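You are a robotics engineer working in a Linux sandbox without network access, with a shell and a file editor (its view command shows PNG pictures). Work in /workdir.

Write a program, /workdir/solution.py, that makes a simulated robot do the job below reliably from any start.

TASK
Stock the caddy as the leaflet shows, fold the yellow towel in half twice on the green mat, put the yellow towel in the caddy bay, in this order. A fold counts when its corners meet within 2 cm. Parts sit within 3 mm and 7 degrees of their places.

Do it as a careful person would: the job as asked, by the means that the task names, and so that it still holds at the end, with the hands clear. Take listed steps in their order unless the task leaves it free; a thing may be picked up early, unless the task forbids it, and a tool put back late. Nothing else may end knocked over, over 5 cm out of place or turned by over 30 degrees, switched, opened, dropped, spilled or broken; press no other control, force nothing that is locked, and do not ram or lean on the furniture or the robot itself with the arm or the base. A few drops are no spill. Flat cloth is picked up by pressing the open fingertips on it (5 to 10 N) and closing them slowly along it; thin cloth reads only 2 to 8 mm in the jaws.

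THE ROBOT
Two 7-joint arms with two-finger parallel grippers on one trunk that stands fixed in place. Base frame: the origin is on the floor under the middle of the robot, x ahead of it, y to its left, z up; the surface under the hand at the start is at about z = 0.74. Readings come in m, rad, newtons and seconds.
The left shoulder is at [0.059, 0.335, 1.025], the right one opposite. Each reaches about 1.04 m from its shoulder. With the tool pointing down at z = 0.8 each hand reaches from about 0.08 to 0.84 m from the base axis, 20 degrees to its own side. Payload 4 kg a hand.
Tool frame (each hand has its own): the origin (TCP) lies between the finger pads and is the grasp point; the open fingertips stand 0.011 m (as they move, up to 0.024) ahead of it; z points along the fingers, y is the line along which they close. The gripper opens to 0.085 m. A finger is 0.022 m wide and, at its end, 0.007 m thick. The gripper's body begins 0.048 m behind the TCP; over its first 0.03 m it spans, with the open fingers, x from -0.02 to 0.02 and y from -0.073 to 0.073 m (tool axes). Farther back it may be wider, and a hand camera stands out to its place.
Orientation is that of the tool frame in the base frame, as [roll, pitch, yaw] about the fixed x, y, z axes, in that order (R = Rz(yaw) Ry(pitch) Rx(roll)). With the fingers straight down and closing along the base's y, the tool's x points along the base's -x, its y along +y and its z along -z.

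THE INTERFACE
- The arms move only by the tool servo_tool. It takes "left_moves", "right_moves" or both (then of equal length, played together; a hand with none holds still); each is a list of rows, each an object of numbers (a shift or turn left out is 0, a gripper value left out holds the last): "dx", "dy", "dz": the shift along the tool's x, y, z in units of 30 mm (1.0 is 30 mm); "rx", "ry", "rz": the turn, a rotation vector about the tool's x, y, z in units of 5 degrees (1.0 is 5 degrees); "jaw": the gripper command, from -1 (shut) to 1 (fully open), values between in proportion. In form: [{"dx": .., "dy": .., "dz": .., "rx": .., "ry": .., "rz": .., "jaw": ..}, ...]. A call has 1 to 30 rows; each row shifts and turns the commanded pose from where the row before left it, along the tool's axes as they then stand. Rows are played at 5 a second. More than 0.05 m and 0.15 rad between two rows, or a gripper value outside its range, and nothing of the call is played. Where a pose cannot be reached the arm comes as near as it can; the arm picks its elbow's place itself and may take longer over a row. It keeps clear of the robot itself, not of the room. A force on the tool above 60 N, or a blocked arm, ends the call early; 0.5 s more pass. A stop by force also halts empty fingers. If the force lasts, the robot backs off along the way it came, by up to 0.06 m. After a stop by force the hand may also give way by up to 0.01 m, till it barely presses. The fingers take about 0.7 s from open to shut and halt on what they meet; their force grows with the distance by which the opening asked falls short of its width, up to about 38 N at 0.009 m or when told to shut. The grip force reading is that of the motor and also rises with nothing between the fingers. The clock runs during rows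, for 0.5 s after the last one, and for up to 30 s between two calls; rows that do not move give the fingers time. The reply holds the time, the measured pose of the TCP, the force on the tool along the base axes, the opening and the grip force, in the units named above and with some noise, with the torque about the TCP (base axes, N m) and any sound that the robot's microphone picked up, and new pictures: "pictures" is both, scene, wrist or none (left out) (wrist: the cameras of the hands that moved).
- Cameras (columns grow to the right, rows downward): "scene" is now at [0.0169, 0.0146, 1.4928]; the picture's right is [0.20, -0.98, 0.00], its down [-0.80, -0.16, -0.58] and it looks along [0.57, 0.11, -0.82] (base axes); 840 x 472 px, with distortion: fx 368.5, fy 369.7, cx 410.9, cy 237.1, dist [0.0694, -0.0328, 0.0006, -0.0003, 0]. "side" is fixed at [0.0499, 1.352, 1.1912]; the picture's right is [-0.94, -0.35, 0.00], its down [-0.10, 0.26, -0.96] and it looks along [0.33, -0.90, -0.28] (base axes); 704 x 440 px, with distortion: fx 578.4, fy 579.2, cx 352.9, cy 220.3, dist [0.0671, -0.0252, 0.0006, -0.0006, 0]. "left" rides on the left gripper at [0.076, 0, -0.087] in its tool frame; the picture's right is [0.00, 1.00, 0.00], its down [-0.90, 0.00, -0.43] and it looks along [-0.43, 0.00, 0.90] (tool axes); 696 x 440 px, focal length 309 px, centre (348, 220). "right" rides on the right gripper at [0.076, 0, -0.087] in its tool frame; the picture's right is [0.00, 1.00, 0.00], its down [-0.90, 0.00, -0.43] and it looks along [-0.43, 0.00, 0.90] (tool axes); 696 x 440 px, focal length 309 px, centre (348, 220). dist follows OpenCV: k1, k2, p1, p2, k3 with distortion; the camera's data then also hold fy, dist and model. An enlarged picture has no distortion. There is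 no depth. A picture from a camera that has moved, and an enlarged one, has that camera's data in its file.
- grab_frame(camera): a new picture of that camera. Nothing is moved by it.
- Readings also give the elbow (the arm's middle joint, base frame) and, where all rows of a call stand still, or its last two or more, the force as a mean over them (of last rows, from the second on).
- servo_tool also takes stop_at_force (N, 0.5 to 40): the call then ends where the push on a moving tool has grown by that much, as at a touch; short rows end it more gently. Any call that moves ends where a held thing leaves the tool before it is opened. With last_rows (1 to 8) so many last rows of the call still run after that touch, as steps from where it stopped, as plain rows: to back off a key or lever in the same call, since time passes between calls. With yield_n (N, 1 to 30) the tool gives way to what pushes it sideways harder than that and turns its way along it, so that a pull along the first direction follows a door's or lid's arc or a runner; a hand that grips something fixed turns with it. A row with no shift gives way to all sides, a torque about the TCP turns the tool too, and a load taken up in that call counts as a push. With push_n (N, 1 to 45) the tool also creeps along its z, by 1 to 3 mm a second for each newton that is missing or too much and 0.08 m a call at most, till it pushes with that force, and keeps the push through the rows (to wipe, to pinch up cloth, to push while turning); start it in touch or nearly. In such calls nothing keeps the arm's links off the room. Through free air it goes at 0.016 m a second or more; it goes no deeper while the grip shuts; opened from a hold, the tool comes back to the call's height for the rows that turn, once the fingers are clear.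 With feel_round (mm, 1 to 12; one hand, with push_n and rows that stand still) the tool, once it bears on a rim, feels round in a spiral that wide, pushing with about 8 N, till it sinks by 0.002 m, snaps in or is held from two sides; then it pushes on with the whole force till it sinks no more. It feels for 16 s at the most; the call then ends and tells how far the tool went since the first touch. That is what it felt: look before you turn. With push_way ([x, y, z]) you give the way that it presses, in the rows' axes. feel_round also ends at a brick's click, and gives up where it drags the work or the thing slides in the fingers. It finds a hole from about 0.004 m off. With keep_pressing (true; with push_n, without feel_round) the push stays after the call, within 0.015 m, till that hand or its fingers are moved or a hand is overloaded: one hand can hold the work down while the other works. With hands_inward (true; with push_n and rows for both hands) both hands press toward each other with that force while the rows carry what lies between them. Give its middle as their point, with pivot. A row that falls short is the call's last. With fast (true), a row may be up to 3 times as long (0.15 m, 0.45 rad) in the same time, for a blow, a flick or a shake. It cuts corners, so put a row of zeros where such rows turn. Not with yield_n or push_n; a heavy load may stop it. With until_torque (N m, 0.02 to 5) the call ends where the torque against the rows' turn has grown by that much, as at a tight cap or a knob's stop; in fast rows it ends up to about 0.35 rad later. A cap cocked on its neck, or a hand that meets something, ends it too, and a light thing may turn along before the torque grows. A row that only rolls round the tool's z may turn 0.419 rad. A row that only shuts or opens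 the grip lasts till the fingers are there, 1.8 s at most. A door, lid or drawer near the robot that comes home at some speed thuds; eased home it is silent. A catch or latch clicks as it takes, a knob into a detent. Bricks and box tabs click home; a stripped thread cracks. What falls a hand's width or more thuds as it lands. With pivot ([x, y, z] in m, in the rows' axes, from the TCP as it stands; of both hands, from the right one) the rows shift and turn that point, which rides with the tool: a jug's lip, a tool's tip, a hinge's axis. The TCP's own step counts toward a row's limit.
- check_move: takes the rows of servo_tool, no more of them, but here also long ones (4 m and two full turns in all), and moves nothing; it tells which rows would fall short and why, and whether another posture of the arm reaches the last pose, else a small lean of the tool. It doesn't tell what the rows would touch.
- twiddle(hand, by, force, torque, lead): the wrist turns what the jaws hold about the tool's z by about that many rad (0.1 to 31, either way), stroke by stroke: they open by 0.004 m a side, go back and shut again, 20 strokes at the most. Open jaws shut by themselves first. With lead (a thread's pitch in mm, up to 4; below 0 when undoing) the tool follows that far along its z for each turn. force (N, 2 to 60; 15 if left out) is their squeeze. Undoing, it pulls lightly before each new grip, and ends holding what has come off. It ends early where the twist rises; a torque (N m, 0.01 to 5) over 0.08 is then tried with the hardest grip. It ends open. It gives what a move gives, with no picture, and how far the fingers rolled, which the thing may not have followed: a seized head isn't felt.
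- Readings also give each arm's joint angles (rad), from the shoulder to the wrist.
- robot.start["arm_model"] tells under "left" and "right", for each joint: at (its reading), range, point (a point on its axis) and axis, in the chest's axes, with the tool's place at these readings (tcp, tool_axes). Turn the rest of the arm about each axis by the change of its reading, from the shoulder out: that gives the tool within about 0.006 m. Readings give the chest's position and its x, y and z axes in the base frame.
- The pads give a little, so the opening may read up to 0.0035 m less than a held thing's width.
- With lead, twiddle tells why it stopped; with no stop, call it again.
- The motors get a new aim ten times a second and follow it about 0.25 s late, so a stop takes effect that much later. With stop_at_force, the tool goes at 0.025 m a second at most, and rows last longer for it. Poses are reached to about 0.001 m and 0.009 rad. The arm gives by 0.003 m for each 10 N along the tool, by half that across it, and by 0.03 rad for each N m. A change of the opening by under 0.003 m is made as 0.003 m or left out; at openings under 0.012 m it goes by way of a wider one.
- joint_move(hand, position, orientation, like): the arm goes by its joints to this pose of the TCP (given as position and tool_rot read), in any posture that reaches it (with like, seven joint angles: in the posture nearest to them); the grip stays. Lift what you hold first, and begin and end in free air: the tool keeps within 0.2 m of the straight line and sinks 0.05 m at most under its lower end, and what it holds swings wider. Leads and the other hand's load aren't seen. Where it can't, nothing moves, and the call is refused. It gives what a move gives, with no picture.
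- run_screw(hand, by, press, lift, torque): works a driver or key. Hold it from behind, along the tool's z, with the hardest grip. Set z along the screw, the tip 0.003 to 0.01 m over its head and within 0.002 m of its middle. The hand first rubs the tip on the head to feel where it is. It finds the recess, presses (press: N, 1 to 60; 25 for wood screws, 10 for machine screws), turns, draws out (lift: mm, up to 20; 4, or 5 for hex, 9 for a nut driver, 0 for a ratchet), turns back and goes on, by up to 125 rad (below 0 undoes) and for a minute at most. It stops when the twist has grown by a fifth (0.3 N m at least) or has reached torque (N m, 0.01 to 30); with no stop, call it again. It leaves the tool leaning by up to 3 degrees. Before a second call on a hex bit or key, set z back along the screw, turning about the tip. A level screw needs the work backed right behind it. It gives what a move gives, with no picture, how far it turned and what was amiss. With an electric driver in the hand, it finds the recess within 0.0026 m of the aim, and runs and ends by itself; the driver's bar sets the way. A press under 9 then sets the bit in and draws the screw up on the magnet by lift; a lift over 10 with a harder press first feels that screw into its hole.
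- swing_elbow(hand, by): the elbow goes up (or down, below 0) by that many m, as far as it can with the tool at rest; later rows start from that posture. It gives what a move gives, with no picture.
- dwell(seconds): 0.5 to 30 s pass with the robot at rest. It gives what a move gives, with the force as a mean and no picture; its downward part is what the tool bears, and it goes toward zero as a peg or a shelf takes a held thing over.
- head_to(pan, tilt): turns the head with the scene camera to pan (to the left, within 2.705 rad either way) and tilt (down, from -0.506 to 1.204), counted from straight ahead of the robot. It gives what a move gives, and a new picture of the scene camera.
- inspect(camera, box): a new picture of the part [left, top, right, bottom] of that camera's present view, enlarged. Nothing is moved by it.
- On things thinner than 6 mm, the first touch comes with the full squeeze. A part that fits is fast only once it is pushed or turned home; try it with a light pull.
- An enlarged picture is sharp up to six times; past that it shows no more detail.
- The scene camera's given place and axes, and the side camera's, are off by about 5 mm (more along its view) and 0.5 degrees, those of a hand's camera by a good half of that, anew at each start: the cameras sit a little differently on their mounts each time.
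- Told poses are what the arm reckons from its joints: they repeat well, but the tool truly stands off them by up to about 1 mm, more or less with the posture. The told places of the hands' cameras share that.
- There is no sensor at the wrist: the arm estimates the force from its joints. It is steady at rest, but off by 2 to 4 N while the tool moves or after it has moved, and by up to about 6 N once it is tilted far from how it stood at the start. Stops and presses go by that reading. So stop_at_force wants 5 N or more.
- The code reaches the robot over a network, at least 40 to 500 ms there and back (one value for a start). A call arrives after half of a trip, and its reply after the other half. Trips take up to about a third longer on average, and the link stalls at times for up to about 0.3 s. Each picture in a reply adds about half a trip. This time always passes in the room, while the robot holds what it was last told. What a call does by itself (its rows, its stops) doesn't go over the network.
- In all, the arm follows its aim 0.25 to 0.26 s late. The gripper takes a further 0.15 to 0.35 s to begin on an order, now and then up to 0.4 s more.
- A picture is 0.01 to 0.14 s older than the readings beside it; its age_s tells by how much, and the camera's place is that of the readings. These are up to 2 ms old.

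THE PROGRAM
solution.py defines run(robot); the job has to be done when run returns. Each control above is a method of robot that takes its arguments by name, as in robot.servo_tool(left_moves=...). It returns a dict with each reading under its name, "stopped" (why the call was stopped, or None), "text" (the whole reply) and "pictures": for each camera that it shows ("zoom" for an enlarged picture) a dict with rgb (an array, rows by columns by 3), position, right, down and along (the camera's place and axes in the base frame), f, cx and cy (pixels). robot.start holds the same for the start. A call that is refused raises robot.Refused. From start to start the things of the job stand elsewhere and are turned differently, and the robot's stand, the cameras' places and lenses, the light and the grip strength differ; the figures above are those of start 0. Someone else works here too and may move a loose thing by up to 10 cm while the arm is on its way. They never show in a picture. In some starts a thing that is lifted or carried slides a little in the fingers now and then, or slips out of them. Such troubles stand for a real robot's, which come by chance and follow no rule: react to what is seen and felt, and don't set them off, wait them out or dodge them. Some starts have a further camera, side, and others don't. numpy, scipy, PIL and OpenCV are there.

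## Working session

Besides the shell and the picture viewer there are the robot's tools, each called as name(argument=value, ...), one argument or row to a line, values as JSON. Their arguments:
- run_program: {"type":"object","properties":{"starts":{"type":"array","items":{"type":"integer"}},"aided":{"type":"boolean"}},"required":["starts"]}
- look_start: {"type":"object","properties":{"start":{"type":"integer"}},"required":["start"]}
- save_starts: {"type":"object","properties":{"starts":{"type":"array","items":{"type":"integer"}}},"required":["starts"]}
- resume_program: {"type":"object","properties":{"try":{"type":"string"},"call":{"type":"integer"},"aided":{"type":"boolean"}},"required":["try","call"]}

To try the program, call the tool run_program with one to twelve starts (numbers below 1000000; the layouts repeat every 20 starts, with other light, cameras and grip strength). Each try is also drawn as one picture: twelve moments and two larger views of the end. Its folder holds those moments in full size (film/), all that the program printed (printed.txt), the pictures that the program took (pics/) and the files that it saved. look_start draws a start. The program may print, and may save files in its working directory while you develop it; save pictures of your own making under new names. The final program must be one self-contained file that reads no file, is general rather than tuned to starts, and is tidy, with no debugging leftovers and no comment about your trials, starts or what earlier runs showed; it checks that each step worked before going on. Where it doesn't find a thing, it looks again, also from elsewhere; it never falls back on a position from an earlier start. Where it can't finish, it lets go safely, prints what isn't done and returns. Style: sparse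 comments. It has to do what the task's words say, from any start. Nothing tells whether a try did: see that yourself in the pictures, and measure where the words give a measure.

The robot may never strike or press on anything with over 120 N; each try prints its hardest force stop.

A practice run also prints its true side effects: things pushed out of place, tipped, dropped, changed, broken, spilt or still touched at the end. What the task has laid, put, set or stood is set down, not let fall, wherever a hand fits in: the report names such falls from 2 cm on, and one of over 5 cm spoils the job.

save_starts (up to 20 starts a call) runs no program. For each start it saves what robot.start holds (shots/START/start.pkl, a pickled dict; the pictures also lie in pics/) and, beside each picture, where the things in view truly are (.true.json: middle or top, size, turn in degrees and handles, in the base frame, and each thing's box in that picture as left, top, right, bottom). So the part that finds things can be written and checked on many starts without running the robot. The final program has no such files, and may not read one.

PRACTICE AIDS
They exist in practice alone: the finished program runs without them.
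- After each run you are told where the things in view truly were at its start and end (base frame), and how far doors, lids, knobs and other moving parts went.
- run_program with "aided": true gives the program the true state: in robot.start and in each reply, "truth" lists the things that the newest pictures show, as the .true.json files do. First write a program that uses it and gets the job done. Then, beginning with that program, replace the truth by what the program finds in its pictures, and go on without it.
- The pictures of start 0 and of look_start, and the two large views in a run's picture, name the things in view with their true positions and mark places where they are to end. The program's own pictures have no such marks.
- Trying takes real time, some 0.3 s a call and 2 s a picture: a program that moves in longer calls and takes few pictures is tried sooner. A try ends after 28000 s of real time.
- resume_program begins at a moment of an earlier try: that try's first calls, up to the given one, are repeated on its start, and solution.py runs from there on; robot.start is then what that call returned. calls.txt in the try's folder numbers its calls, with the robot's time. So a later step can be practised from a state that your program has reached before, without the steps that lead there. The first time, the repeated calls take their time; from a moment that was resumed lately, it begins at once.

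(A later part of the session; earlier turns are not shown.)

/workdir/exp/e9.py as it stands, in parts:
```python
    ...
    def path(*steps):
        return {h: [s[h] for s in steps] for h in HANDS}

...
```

run_program(
  starts=[0,1,2,3,4,5,6,7,8,9,10,11],
  aided=true,
)

```text
start 0: the program ran to its end; ended at 377 s after 164 calls; force stops 0; side effects: none; picture: runs/021_start0/film.png
truly, at the start (base frame, m): mix oil bottle middle [0.643, -0.261, 0.789], turned -168.0 degrees; mix oil bottle middle [0.756, -0.239, 0.789], turned 22.0 degrees; fuel stabilizer bottle middle [0.402, -0.228, 0.796], turned 96.0 degrees; grease jar middle [0.553, -0.246, 0.769], turned -61.0 degrees; plug socket middle [0.409, -0.165, 0.771], turned -177.0 degrees; long spark plug middle [0.46, -0.182, 0.787], turned 0.0 degrees; long spark plug middle [0.46, -0.23, 0.787], turned 0.0 degrees; tire gauge middle [0.46, -0.278, 0.808], turned 0.0 degrees; yellow towel middle [0.635, 0.331, 0.764], its own corners [[0.618, 0.339, 0.743], [0.616, 0.234, 0.75], [0.602, 0.24, 0.759], [0.692, 0.39, 0.743]], 24% lying open; green mat top [0.6, 0.335, 0.742], turned -90.0 degrees; caddy bay top [0.519, -0.01, 0.744], turned -90.0 degrees; tractor caddy middle [0.575, -0.01, 0.757], turned -90.0 degrees
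truly, at the end (base frame, m): mix oil bottle middle [0.643, -0.261, 0.789], turned -168.0 degrees; mix oil bottle middle [0.756, -0.239, 0.789], turned 22.0 degrees; fuel stabilizer bottle middle [0.402, -0.228, 0.796], turned 96.0 degrees; grease jar middle [0.553, -0.246, 0.769], turned -61.0 degrees; plug socket middle [0.409, -0.165, 0.771], turned -177.0 degrees; long spark plug middle [0.46, -0.182, 0.787], turned 0.0 degrees; long spark plug middle [0.46, -0.23, 0.787], turned 0.0 degrees; tire gauge middle [0.46, -0.278, 0.808], turned 0.0 degrees; yellow towel middle [0.528, -0.004, 0.764], its own corners [[0.424, -0.086, 0.745], [0.575, -0.032, 0.747], [0.429, 0.043, 0.745], [0.499, 0.016, 0.747]], 25% lying open; green mat top [0.6, 0.335, 0.742], turned -90.0 degrees; caddy bay top [0.51, -0.01, 0.744], turned -90.0 degrees; tractor caddy middle [0.566, -0.011, 0.757], turned -90.0 degrees; leaflet middle [0.94, -0.102, 0.873], turned -86.0 degrees

start 1: the program ran to its end; ended at 176 s after 101 calls; force stops 0; side effects: none; picture: runs/021_start1/film.png
truly, at the start (base frame, m): mix oil bottle middle [0.461, -0.372, 0.789], turned 104.0 degrees; mix oil bottle middle [0.66, -0.434, 0.789], turned -148.0 degrees; fuel stabilizer bottle middle [0.813, -0.373, 0.796], turned 88.0 degrees; grease jar middle [0.526, -0.448, 0.769], turned 173.0 degrees; plug socket middle [0.464, -0.263, 0.771], turned 51.0 degrees; long spark plug middle [0.51, -0.282, 0.787], turned 0.0 degrees; long spark plug middle [0.51, -0.33, 0.787], turned 0.0 degrees; tire gauge middle [0.51, -0.378, 0.808], turned 0.0 degrees; yellow towel middle [0.638, 0.208, 0.764], its own corners [[0.62, 0.221, 0.743], [0.601, 0.114, 0.764], [0.568,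 0.138, 0.773], [0.711, 0.263, 0.743]], 24% lying open; green mat top [0.65, 0.235, 0.742], turned -90.0 degrees; caddy bay top [0.569, -0.11, 0.744], turned -90.0 degrees; tractor caddy middle [0.625, -0.11, 0.757], turned -90.0 degrees
truly, at the end (base frame, m): mix oil bottle middle [0.461, -0.372, 0.789], turned 104.0 degrees; mix oil bottle middle [0.66, -0.434, 0.789], turned -148.0 degrees; fuel stabilizer bottle middle [0.813, -0.373, 0.796], turned 88.0 degrees; grease jar middle [0.526, -0.448, 0.769], turned 173.0 degrees; plug socket middle [0.464, -0.263, 0.771], turned 51.0 degrees; long spark plug middle [0.51, -0.282, 0.787], turned 0.0 degrees; long spark plug middle [0.51, -0.33, 0.787], turned 0.0 degrees; tire gauge middle [0.51, -0.378, 0.808], turned 0.0 degrees; yellow towel middle [0.656, 0.325, 0.752], its own corners [[0.664, 0.3, 0.747], [0.487, 0.23, 0.743], [0.756, 0.189, 0.759], [0.789, 0.425, 0.743]], 59% lying open; green mat top [0.65, 0.235, 0.742], turned -90.0 degrees; caddy bay top [0.569, -0.11, 0.744], turned -90.0 degrees; tractor caddy middle [0.625, -0.11, 0.757], turned -90.0 degrees; leaflet middle [0.983, -0.154, 0.873], turned -97.0 degrees

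start 2: the program ran to its end; ended at 260 s after 127 calls; force stops 0; side effects: none; picture: runs/021_start2/film.png
truly, at the start (base frame, m): mix oil bottle middle [0.653, -0.395, 0.789], turned 4.0 degrees; mix oil bottle middle [0.807, -0.191, 0.789], turned 58.0 degrees; fuel stabilizer bottle middle [0.624, -0.325, 0.796], turned 168.0 degrees; grease jar middle [0.693, -0.293, 0.769], turned 135.0 degrees; plug socket middle [0.507, -0.323, 0.771], turned -20.0 degrees; long spark plug middle [0.46, -0.282, 0.787], turned 0.0 degrees; long spark plug middle [0.46, -0.33, 0.787], turned 0.0 degrees; tire gauge middle [0.46, -0.378, 0.808], turned 0.0 degrees; yellow towel middle [0.576, 0.245, 0.768], its own corners [[0.554, 0.264, 0.743], [0.529, 0.163, 0.757], [0.51, 0.177, 0.762], [0.645, 0.297, 0.743]], 19% lying open; caddy bay top [0.519, -0.11, 0.744], turned -90.0 degrees; tractor caddy middle [0.575, -0.11, 0.757], turned -90.0 degrees
truly, at the end (base frame, m): mix oil bottle middle [0.653, -0.395, 0.789], turned 4.0 degrees; mix oil bottle middle [0.807, -0.191, 0.789], turned 58.0 degrees; fuel stabilizer bottle middle [0.624, -0.325, 0.796], turned 168.0 degrees; grease jar middle [0.693, -0.293, 0.769], turned 135.0 degrees; plug socket middle [0.507, -0.323, 0.771], turned -20.0 degrees; long spark plug middle [0.46, -0.282, 0.787], turned 0.0 degrees; long spark plug middle [0.46, -0.33, 0.787], turned 0.0 degrees; tire gauge middle [0.46, -0.378, 0.808], turned 0.0 degrees; yellow towel middle [0.485, -0.114, 0.759], its own corners [[0.403, -0.159, 0.786], [0.503, -0.125, 0.762], [0.401, -0.057, 0.745], [0.55, -0.142, 0.746]], 24% lying open; green mat top [0.6, 0.235, 0.742], turned -90.0 degrees; caddy bay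 top [0.495, -0.11, 0.744], turned -91.0 degrees; tractor caddy middle [0.552, -0.111, 0.757], turned -91.0 degrees; leaflet middle [0.95, -0.163, 0.873], turned -88.0 degrees

start 3: the program ran to its end; ended at 111 s after 73 calls; force stops 0; side effects: none; picture: runs/021_start3/film.png
truly, at the start (base frame, m): mix oil bottle middle [0.481, -0.371, 0.789], turned 1.0 degrees; mix oil bottle middle [0.593, -0.341, 0.789], turned -35.0 degrees; fuel stabilizer bottle middle [0.368, -0.379, 0.796], turned -148.0 degrees; grease jar middle [0.669, -0.241, 0.769], turned -125.0 degrees; plug socket middle [0.524, -0.264, 0.771], turned 54.0 degrees; long spark plug middle [0.36, -0.232, 0.787], turned 0.0 degrees; long spark plug middle [0.36, -0.28, 0.787], turned 0.0 degrees; tire gauge middle [0.36, -0.328, 0.808], turned 0.0 degrees; yellow towel middle [0.514, 0.246, 0.762], its own corners [[0.49, 0.266, 0.743], [0.498, 0.161, 0.782], [0.457, 0.155, 0.785], [0.597, 0.281, 0.743]], 25% lying open; green mat top [0.5, 0.285, 0.742], turned -90.0 degrees; caddy bay top [0.419, -0.06, 0.744], turned -90.0 degrees; tractor caddy middle [0.475, -0.06, 0.757], turned -90.0 degrees
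truly, at the end (base frame, m): mix oil bottle middle [0.481, -0.371, 0.789], turned 1.0 degrees; mix oil bottle middle [0.593, -0.341, 0.789], turned -35.0 degrees; fuel stabilizer bottle middle [0.368, -0.379, 0.796], turned -148.0 degrees; grease jar middle [0.669, -0.241, 0.769], turned -125.0 degrees; plug socket middle [0.524, -0.264, 0.771], turned 54.0 degrees; long spark plug middle [0.36, -0.232, 0.787], turned 0.0 degrees; long spark plug middle [0.36, -0.28, 0.787], turned 0.0 degrees; tire gauge middle [0.36, -0.328, 0.808], turned 0.0 degrees; yellow towel middle [0.514, 0.246, 0.762], its own corners [[0.49, 0.266, 0.743], [0.498, 0.161, 0.782], [0.457, 0.155, 0.785], [0.597, 0.281, 0.743]], 25% lying open; green mat top [0.5, 0.285, 0.742], turned -90.0 degrees; caddy bay top [0.419, -0.06, 0.744], turned -90.0 degrees; tractor caddy middle [0.475, -0.06, 0.757], turned -90.0 degrees; leaflet middle [0.847, -0.141, 0.873], turned -88.0 degrees

start 4: the program ran to its end; ended at 328 s after 163 calls; force stops 0; side effects: none; picture: runs/021_start4/film.png
truly, at the start (base frame, m): mix oil bottle middle [0.617, -0.389, 0.789], turned 90.0 degrees; mix oil bottle middle [0.659, -0.239, 0.789], turned -87.0 degrees; fuel stabilizer bottle middle [0.513, -0.258, 0.796], turned -172.0 degrees; grease jar middle [0.514, -0.319, 0.769], turned -75.0 degrees; plug socket middle [0.605, -0.235, 0.771], turned 163.0 degrees; long spark plug middle [0.41, -0.232, 0.787], turned 0.0 degrees; long spark plug middle [0.41, -0.28, 0.787], turned 0.0 degrees; tire gauge middle [0.41, -0.328, 0.808], turned 0.0 degrees; yellow towel middle [0.576, 0.344, 0.768], its own corners [[0.552, 0.361, 0.743], [0.539, 0.26, 0.747], [0.533, 0.268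, 0.769], [0.636, 0.412, 0.743]], 20% lying open; green mat top [0.55, 0.285, 0.742], turned -90.0 degrees; caddy bay top [0.469, -0.06, 0.744], turned -90.0 degrees; tractor caddy middle [0.525, -0.06, 0.757], turned -90.0 degrees; leaflet middle [0.866, -0.181, 0.873], turned -94.0 degrees
truly, at the end (base frame, m): mix oil bottle middle [0.617, -0.389, 0.789], turned 90.0 degrees; mix oil bottle middle [0.659, -0.239, 0.789], turned -87.0 degrees; fuel stabilizer bottle middle [0.513, -0.258, 0.796], turned -172.0 degrees; grease jar middle [0.514, -0.319, 0.769], turned -75.0 degrees; plug socket middle [0.605, -0.235, 0.771], turned 163.0 degrees; long spark plug middle [0.41, -0.232, 0.787], turned 0.0 degrees; long spark plug middle [0.41, -0.28, 0.787], turned 0.0 degrees; tire gauge middle [0.41, -0.328, 0.808], turned 0.0 degrees; yellow towel middle [0.602, 0.288, 0.745], its own corners [[0.475, 0.117, 0.743], [0.703, 0.158, 0.744], [0.718, 0.464, 0.756], [0.464, 0.432, 0.747]], 86% lying open; green mat top [0.55, 0.285, 0.742], turned -90.0 degrees; caddy bay top [0.469, -0.06, 0.744], turned -90.0 degrees; tractor caddy middle [0.525, -0.06, 0.757], turned -90.0 degrees; leaflet middle [0.866, -0.181, 0.873], turned -94.0 degrees

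start 5: the program ran to its end; ended at 424 s after 204 calls; force stops 0; side effects: none; picture: runs/021_start5/film.png
truly, at the start (base frame, m): mix oil bottle middle [0.64, -0.379, 0.789], turned -80.0 degrees; mix oil bottle middle [0.653, -0.511, 0.789], turned 44.0 degrees; fuel stabilizer bottle middle [0.559, -0.399, 0.796], turned 6.0 degrees; grease jar middle [0.352, -0.54, 0.769], turned -150.0 degrees; plug socket middle [0.421, -0.457, 0.771], turned 124.0 degrees; long spark plug middle [0.36, -0.382, 0.787], turned 0.0 degrees; long spark plug middle [0.36, -0.43, 0.787], turned 0.0 degrees; tire gauge middle [0.36, -0.478, 0.808], turned 0.0 degrees; yellow towel middle [0.468, 0.172, 0.764], its own corners [[0.45, 0.198, 0.743], [0.419, 0.077, 0.778], [0.403, 0.109, 0.769], [0.565, 0.206, 0.743]], 26% lying open; green mat top [0.5, 0.135, 0.742], turned -90.0 degrees; caddy bay top [0.419, -0.21, 0.744], turned -90.0 degrees; tractor caddy middle [0.475, -0.21, 0.757], turned -90.0 degrees
truly, at the end (base frame, m): mix oil bottle middle [0.64, -0.379, 0.789], turned -80.0 degrees; mix oil bottle middle [0.653, -0.511, 0.789], turned 44.0 degrees; fuel stabilizer bottle middle [0.559, -0.399, 0.796], turned 6.0 degrees; grease jar middle [0.352, -0.54, 0.769], turned -150.0 degrees; plug socket middle [0.421, -0.457, 0.771], turned 124.0 degrees; long spark plug middle [0.36, -0.382, 0.787], turned 0.0 degrees; long spark plug middle [0.36, -0.43, 0.787], turned 0.0 degrees; tire gauge middle [0.36, -0.478, 0.808], turned 0.0 degrees; yellow towel middle [0.511, 0.067, 0.746], its own corners [[0.683, 0.059, 0.743], [0.684, 0.058, 0.759], [0.385, -0.056, 0.755], [0.378, -0.043, 0.743]], 50% lying open; green mat top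 [0.5, 0.135, 0.742], turned -90.0 degrees; caddy bay top [0.419, -0.21, 0.744], turned -90.0 degrees; tractor caddy middle [0.475, -0.21, 0.757], turned -90.0 degrees; leaflet middle [0.844, -0.212, 0.873], turned -91.0 degrees

start 6: the program ran to its end; ended at 122 s after 73 calls; force stops 0; side effects: none; picture: runs/021_start6/film.png
truly, at the start (base frame, m): mix oil bottle middle [0.484, -0.225, 0.789], turned 4.0 degrees; mix oil bottle middle [0.43, -0.312, 0.789], turned -73.0 degrees; fuel stabilizer bottle middle [0.51, -0.312, 0.796], turned -76.0 degrees; grease jar middle [0.656, -0.226, 0.769], turned 61.0 degrees; plug socket middle [0.626, -0.304, 0.771], turned 137.0 degrees; long spark plug middle [0.36, -0.232, 0.787], turned 0.0 degrees; long spark plug middle [0.36, -0.28, 0.787], turned 0.0 degrees; tire gauge middle [0.36, -0.328, 0.808], turned 0.0 degrees; yellow towel middle [0.538, 0.258, 0.764], its own corners [[0.508, 0.277, 0.743], [0.517, 0.155, 0.777], [0.472, 0.218, 0.779], [0.624, 0.315, 0.743]], 24% lying open; green mat top [0.5, 0.285, 0.742], turned -90.0 degrees; caddy bay top [0.419, -0.06, 0.744], turned -90.0 degrees; tractor caddy middle [0.475, -0.06, 0.757], turned -90.0 degrees
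truly, at the end (base frame, m): mix oil bottle middle [0.484, -0.225, 0.789], turned 4.0 degrees; mix oil bottle middle [0.43, -0.312, 0.789], turned -73.0 degrees; fuel stabilizer bottle middle [0.51, -0.312, 0.796], turned -76.0 degrees; grease jar middle [0.656, -0.226, 0.769], turned 61.0 degrees; plug socket middle [0.626, -0.304, 0.771], turned 137.0 degrees; long spark plug middle [0.36, -0.232, 0.787], turned 0.0 degrees; long spark plug middle [0.36, -0.28, 0.787], turned 0.0 degrees; tire gauge middle [0.36, -0.328, 0.808], turned 0.0 degrees; yellow towel middle [0.538, 0.258, 0.764], its own corners [[0.508, 0.277, 0.743], [0.517, 0.155, 0.777], [0.472, 0.218, 0.779], [0.624, 0.315, 0.743]], 24% lying open; green mat top [0.5, 0.285, 0.742], turned -90.0 degrees; caddy bay top [0.419, -0.06, 0.744], turned -90.0 degrees; tractor caddy middle [0.475, -0.06, 0.757], turned -90.0 degrees; leaflet middle [0.829, -0.175, 0.873], turned -82.0 degrees

start 7: the program ran to its end; ended at 333 s after 157 calls; force stops 0; side effects: none; picture: runs/021_start7/film.png
truly, at the start (base frame, m): mix oil bottle middle [0.442, -0.335, 0.789], turned -63.0 degrees; mix oil bottle middle [0.577, -0.186, 0.789], turned -117.0 degrees; fuel stabilizer bottle middle [0.526, -0.339, 0.796], turned -91.0 degrees; grease jar middle [0.51, -0.231, 0.769], turned -170.0 degrees; plug socket middle [0.308, -0.17, 0.771], turned 0.0 degrees; long spark plug middle [0.36, -0.182, 0.787], turned 0.0 degrees; long spark plug middle [0.36, -0.23, 0.787], turned 0.0 degrees; tire gauge middle [0.36, -0.278, 0.808], turned 0.0 degrees; yellow towel middle [0.529, 0.277, 0.76], its own corners [[0.533, 0.291, 0.743], [0.453, 0.226, 0.746], [0.455, 0.21, 0.757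], [0.662, 0.313, 0.744]], 28% lying open; green mat top [0.5, 0.335, 0.742], turned -90.0 degrees; caddy bay top [0.419, -0.01, 0.744], turned -90.0 degrees; tractor caddy middle [0.475, -0.01, 0.757], turned -90.0 degrees; leaflet middle [0.828, -0.079, 0.873], turned -98.0 degrees
truly, at the end (base frame, m): mix oil bottle middle [0.442, -0.335, 0.789], turned -63.0 degrees; mix oil bottle middle [0.577, -0.186, 0.789], turned -117.0 degrees; fuel stabilizer bottle middle [0.526, -0.339, 0.796], turned -91.0 degrees; grease jar middle [0.51, -0.231, 0.769], turned -170.0 degrees; plug socket middle [0.308, -0.17, 0.771], turned 0.0 degrees; long spark plug middle [0.36, -0.182, 0.787], turned 0.0 degrees; long spark plug middle [0.36, -0.23, 0.787], turned 0.0 degrees; tire gauge middle [0.36, -0.278, 0.808], turned 0.0 degrees; yellow towel middle [0.568, 0.373, 0.746], its own corners [[0.686, 0.203, 0.744], [0.409, 0.243, 0.743], [0.468, 0.556, 0.742], [0.687, 0.464, 0.743]], 89% lying open; green mat top [0.5, 0.335, 0.742], turned -90.0 degrees; caddy bay top [0.419, -0.01, 0.744], turned -90.0 degrees; tractor caddy middle [0.475, -0.01, 0.757], turned -90.0 degrees; leaflet middle [0.828, -0.079, 0.873], turned -98.0 degrees

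start 8: the program ran to its end; ended at 422 s after 193 calls; force stops 0; side effects: none; picture: runs/021_start8/film.png
truly, at the start (base frame, m): mix oil bottle middle [0.571, -0.223, 0.789], turned -146.0 degrees; mix oil bottle middle [0.35, -0.217, 0.789], turned -45.0 degrees; fuel stabilizer bottle middle [0.486, -0.24, 0.796], turned 133.0 degrees; grease jar middle [0.667, -0.335, 0.769], turned 144.0 degrees; plug socket middle [0.485, -0.39, 0.771], turned 5.0 degrees; long spark plug middle [0.41, -0.232, 0.787], turned 0.0 degrees; long spark plug middle [0.41, -0.28, 0.787], turned 0.0 degrees; tire gauge middle [0.41, -0.328, 0.808], turned 0.0 degrees; yellow towel middle [0.613, 0.236, 0.763], its own corners [[0.589, 0.254, 0.743], [0.564, 0.139, 0.768], [0.552, 0.18, 0.773], [0.699, 0.285, 0.743]], 24% lying open; green mat top [0.55, 0.285, 0.742], turned -90.0 degrees; caddy bay top [0.469, -0.06, 0.744], turned -90.0 degrees; tractor caddy middle [0.525, -0.06, 0.757], turned -90.0 degrees
truly, at the end (base frame, m): mix oil bottle middle [0.571, -0.223, 0.789], turned -146.0 degrees; mix oil bottle middle [0.35, -0.217, 0.789], turned -45.0 degrees; fuel stabilizer bottle middle [0.486, -0.24, 0.796], turned 133.0 degrees; grease jar middle [0.667, -0.335, 0.769], turned 144.0 degrees; plug socket middle [0.485, -0.39, 0.771], turned 5.0 degrees; long spark plug middle [0.41, -0.232, 0.787], turned 0.0 degrees; long spark plug middle [0.41, -0.28, 0.787], turned 0.0 degrees; tire gauge middle [0.41, -0.328, 0.808], turned 0.0 degrees; yellow towel middle [0.476, 0.216, 0.75], its own corners [[0.383, 0.171, 0.743], [0.444, 0.148, 0.743], [0.381, 0.167, 0.745], [0.396, 0.169, 0.745]], 24% lying open; green mat top [0.55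, 0.285, 0.742], turned -90.0 degrees; caddy bay top [0.469, -0.06, 0.744], turned -90.0 degrees; tractor caddy middle [0.525, -0.06, 0.757], turned -90.0 degrees; leaflet middle [0.894, -0.124, 0.873], turned -91.0 degrees

start 9: the program ran to its end; ended at 144 s after 80 calls; force stops 0; side effects: none; picture: runs/021_start9/film.png
truly, at the start (base frame, m): mix oil bottle middle [0.531, -0.394, 0.789], turned 168.0 degrees; mix oil bottle middle [0.428, -0.384, 0.789], turned -172.0 degrees; fuel stabilizer bottle middle [0.61, -0.5, 0.796], turned 11.0 degrees; grease jar middle [0.677, -0.365, 0.769], turned -105.0 degrees; plug socket middle [0.35, -0.535, 0.771], turned -89.0 degrees; long spark plug middle [0.36, -0.382, 0.787], turned 0.0 degrees; long spark plug middle [0.36, -0.43, 0.787], turned 0.0 degrees; tire gauge middle [0.36, -0.478, 0.808], turned 0.0 degrees; yellow towel middle [0.54, 0.152, 0.762], its own corners [[0.523, 0.165, 0.743], [0.498, 0.055, 0.775], [0.495, 0.051, 0.782], [0.634, 0.211, 0.743]], 27% lying open; green mat top [0.5, 0.135, 0.742], turned -90.0 degrees; caddy bay top [0.419, -0.21, 0.744], turned -90.0 degrees; tractor caddy middle [0.475, -0.21, 0.757], turned -90.0 degrees
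truly, at the end (base frame, m): mix oil bottle middle [0.531, -0.394, 0.789], turned 168.0 degrees; mix oil bottle middle [0.428, -0.384, 0.789], turned -172.0 degrees; fuel stabilizer bottle middle [0.61, -0.5, 0.796], turned 11.0 degrees; grease jar middle [0.677, -0.365, 0.769], turned -105.0 degrees; plug socket middle [0.35, -0.535, 0.771], turned -89.0 degrees; long spark plug middle [0.36, -0.382, 0.787], turned 0.0 degrees; long spark plug middle [0.36, -0.43, 0.787], turned 0.0 degrees; tire gauge middle [0.36, -0.478, 0.808], turned 0.0 degrees; yellow towel middle [0.54, 0.253, 0.754], its own corners [[0.461, 0.175, 0.744], [0.627, 0.358, 0.771], [0.63, 0.36, 0.775], [0.545, 0.145, 0.746]], 40% lying open; green mat top [0.5, 0.135, 0.742], turned -90.0 degrees; caddy bay top [0.419, -0.21, 0.744], turned -90.0 degrees; tractor caddy middle [0.475, -0.21, 0.757], turned -90.0 degrees; leaflet middle [0.83, -0.299, 0.873], turned -93.0 degrees

start 10: the program ran to its end; ended at 286 s after 147 calls; force stops 0; side effects: none; picture: runs/021_start10/film.png
truly, at the start (base frame, m): mix oil bottle middle [0.46, -0.238, 0.789], turned -170.0 degrees; mix oil bottle middle [0.539, -0.357, 0.789], turned 48.0 degrees; fuel stabilizer bottle middle [0.474, -0.36, 0.796], turned -10.0 degrees; grease jar middle [0.371, -0.373, 0.769], turned 135.0 degrees; plug socket middle [0.271, -0.398, 0.771], turned -79.0 degrees; long spark plug middle [0.31, -0.232, 0.787], turned 0.0 degrees; long spark plug middle [0.31, -0.28, 0.787], turned 0.0 degrees; tire gauge middle [0.31, -0.328, 0.808], turned 0.0 degrees; yellow towel middle [0.5, 0.298, 0.766], its own corners [[0.487, 0.302, 0.743], [0.51, 0.2, 0.781], [0.452, 0.229, 0.75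], [0.556, 0.335, 0.743]], 20% lying open; green mat top [0.45, 0.285, 0.742], turned -90.0 degrees; caddy bay top [0.369, -0.06, 0.744], turned -90.0 degrees; tractor caddy middle [0.425, -0.06, 0.757], turned -90.0 degrees; leaflet middle [0.789, -0.165, 0.873], turned -93.0 degrees
truly, at the end (base frame, m): mix oil bottle middle [0.46, -0.238, 0.789], turned -170.0 degrees; mix oil bottle middle [0.539, -0.357, 0.789], turned 48.0 degrees; fuel stabilizer bottle middle [0.474, -0.36, 0.796], turned -10.0 degrees; grease jar middle [0.371, -0.373, 0.769], turned 135.0 degrees; plug socket middle [0.271, -0.398, 0.771], turned -79.0 degrees; long spark plug middle [0.31, -0.232, 0.787], turned 0.0 degrees; long spark plug middle [0.31, -0.28, 0.787], turned 0.0 degrees; tire gauge middle [0.31, -0.328, 0.808], turned 0.0 degrees; yellow towel middle [0.504, 0.3, 0.744], its own corners [[0.336, 0.166, 0.743], [0.365, 0.454, 0.754], [0.662, 0.436, 0.746], [0.653, 0.148, 0.743]], 93% lying open; green mat top [0.45, 0.285, 0.742], turned -90.0 degrees; caddy bay top [0.369, -0.06, 0.744], turned -90.0 degrees; tractor caddy middle [0.425, -0.06, 0.757], turned -90.0 degrees; leaflet middle [0.789, -0.165, 0.873], turned -93.0 degrees

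start 11: the program ran to its end; ended at 443 s after 201 calls; force stops 0; side effects: none; picture: runs/021_start11/film.png
truly, at the start (base frame, m): mix oil bottle middle [0.43, -0.413, 0.789], turned -91.0 degrees; mix oil bottle middle [0.627, -0.289, 0.789], turned 109.0 degrees; fuel stabilizer bottle middle [0.312, -0.324, 0.796], turned -90.0 degrees; grease jar middle [0.463, -0.35, 0.769], turned -178.0 degrees; plug socket middle [0.561, -0.346, 0.771], turned -46.0 degrees; long spark plug middle [0.36, -0.282, 0.787], turned 0.0 degrees; long spark plug middle [0.36, -0.33, 0.787], turned 0.0 degrees; tire gauge middle [0.36, -0.378, 0.808], turned 0.0 degrees; yellow towel middle [0.484, 0.249, 0.763], its own corners [[0.473, 0.273, 0.743], [0.4, 0.192, 0.754], [0.422, 0.182, 0.775], [0.602, 0.299, 0.743]], 26% lying open; green mat top [0.5, 0.235, 0.742], turned -90.0 degrees; caddy bay top [0.419, -0.11, 0.744], turned -90.0 degrees; leaflet middle [0.799, -0.227, 0.873], turned -92.0 degrees; tractor caddy middle [0.475, -0.11, 0.757], turned -90.0 degrees
truly, at the end (base frame, m): mix oil bottle middle [0.43, -0.413, 0.789], turned -91.0 degrees; mix oil bottle middle [0.627, -0.289, 0.789], turned 109.0 degrees; fuel stabilizer bottle middle [0.312, -0.324, 0.796], turned -90.0 degrees; grease jar middle [0.463, -0.35, 0.769], turned -178.0 degrees; plug socket middle [0.561, -0.346, 0.771], turned -46.0 degrees; long spark plug middle [0.36, -0.282, 0.787], turned 0.0 degrees; long spark plug middle [0.36, -0.33, 0.787], turned 0.0 degrees; tire gauge middle [0.36, -0.378, 0.808], turned 0.0 degrees; yellow towel middle [0.565, 0.229, 0.747], its own corners [[0.721, 0.104, 0.742], [0.484, 0.097, 0.743], [0.398, 0.345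, 0.762], [0.666, 0.344, 0.758]], 75% lying open; green mat top [0.5, 0.235, 0.742], turned -90.0 degrees; caddy bay top [0.419, -0.11, 0.744], turned -90.0 degrees; tractor caddy middle [0.475, -0.11, 0.757], turned -90.0 degrees; leaflet middle [0.799, -0.227, 0.873], turned -92.0 degrees
```

```bash
cd /workdir; cat > sheet.py <<'E'
import sys,glob,cv2,numpy as np,os,re
run=sys.argv[1]; W=int(sys.argv[2]) if len(sys.argv)>2 else 165; N=int(sys.argv[3]) if len(sys.argv)>3 else 12
rows=[]
for d in sorted(glob.glob(f'runs/{run}*'),key=lambda d:int(d.split('start')[1])):
    fs=sorted(glob.glob(d+'/it*.jpg'))
    for k in range(0,max(len(fs),1),N):
        ims=[cv2.resize(cv2.imread(f),(W,W),interpolation=cv2.INTER_AREA) for f in fs[k:k+N]]
        for im,f in zip(ims,fs[k:]): cv2.putText(im,d.split('start')[1]+':'+os.path.basename(f)[2:-4],(2,12),0,.42,(255,255,255),1)
        rows.append(np.hstack(ims+[np.zeros((W,W,3),np.uint8)]*(N-len(ims))))
cv2.imwrite('tmp/m.png',np.vstack(rows))
E
python3 sheet.py 021
```

```text
(no output)
```

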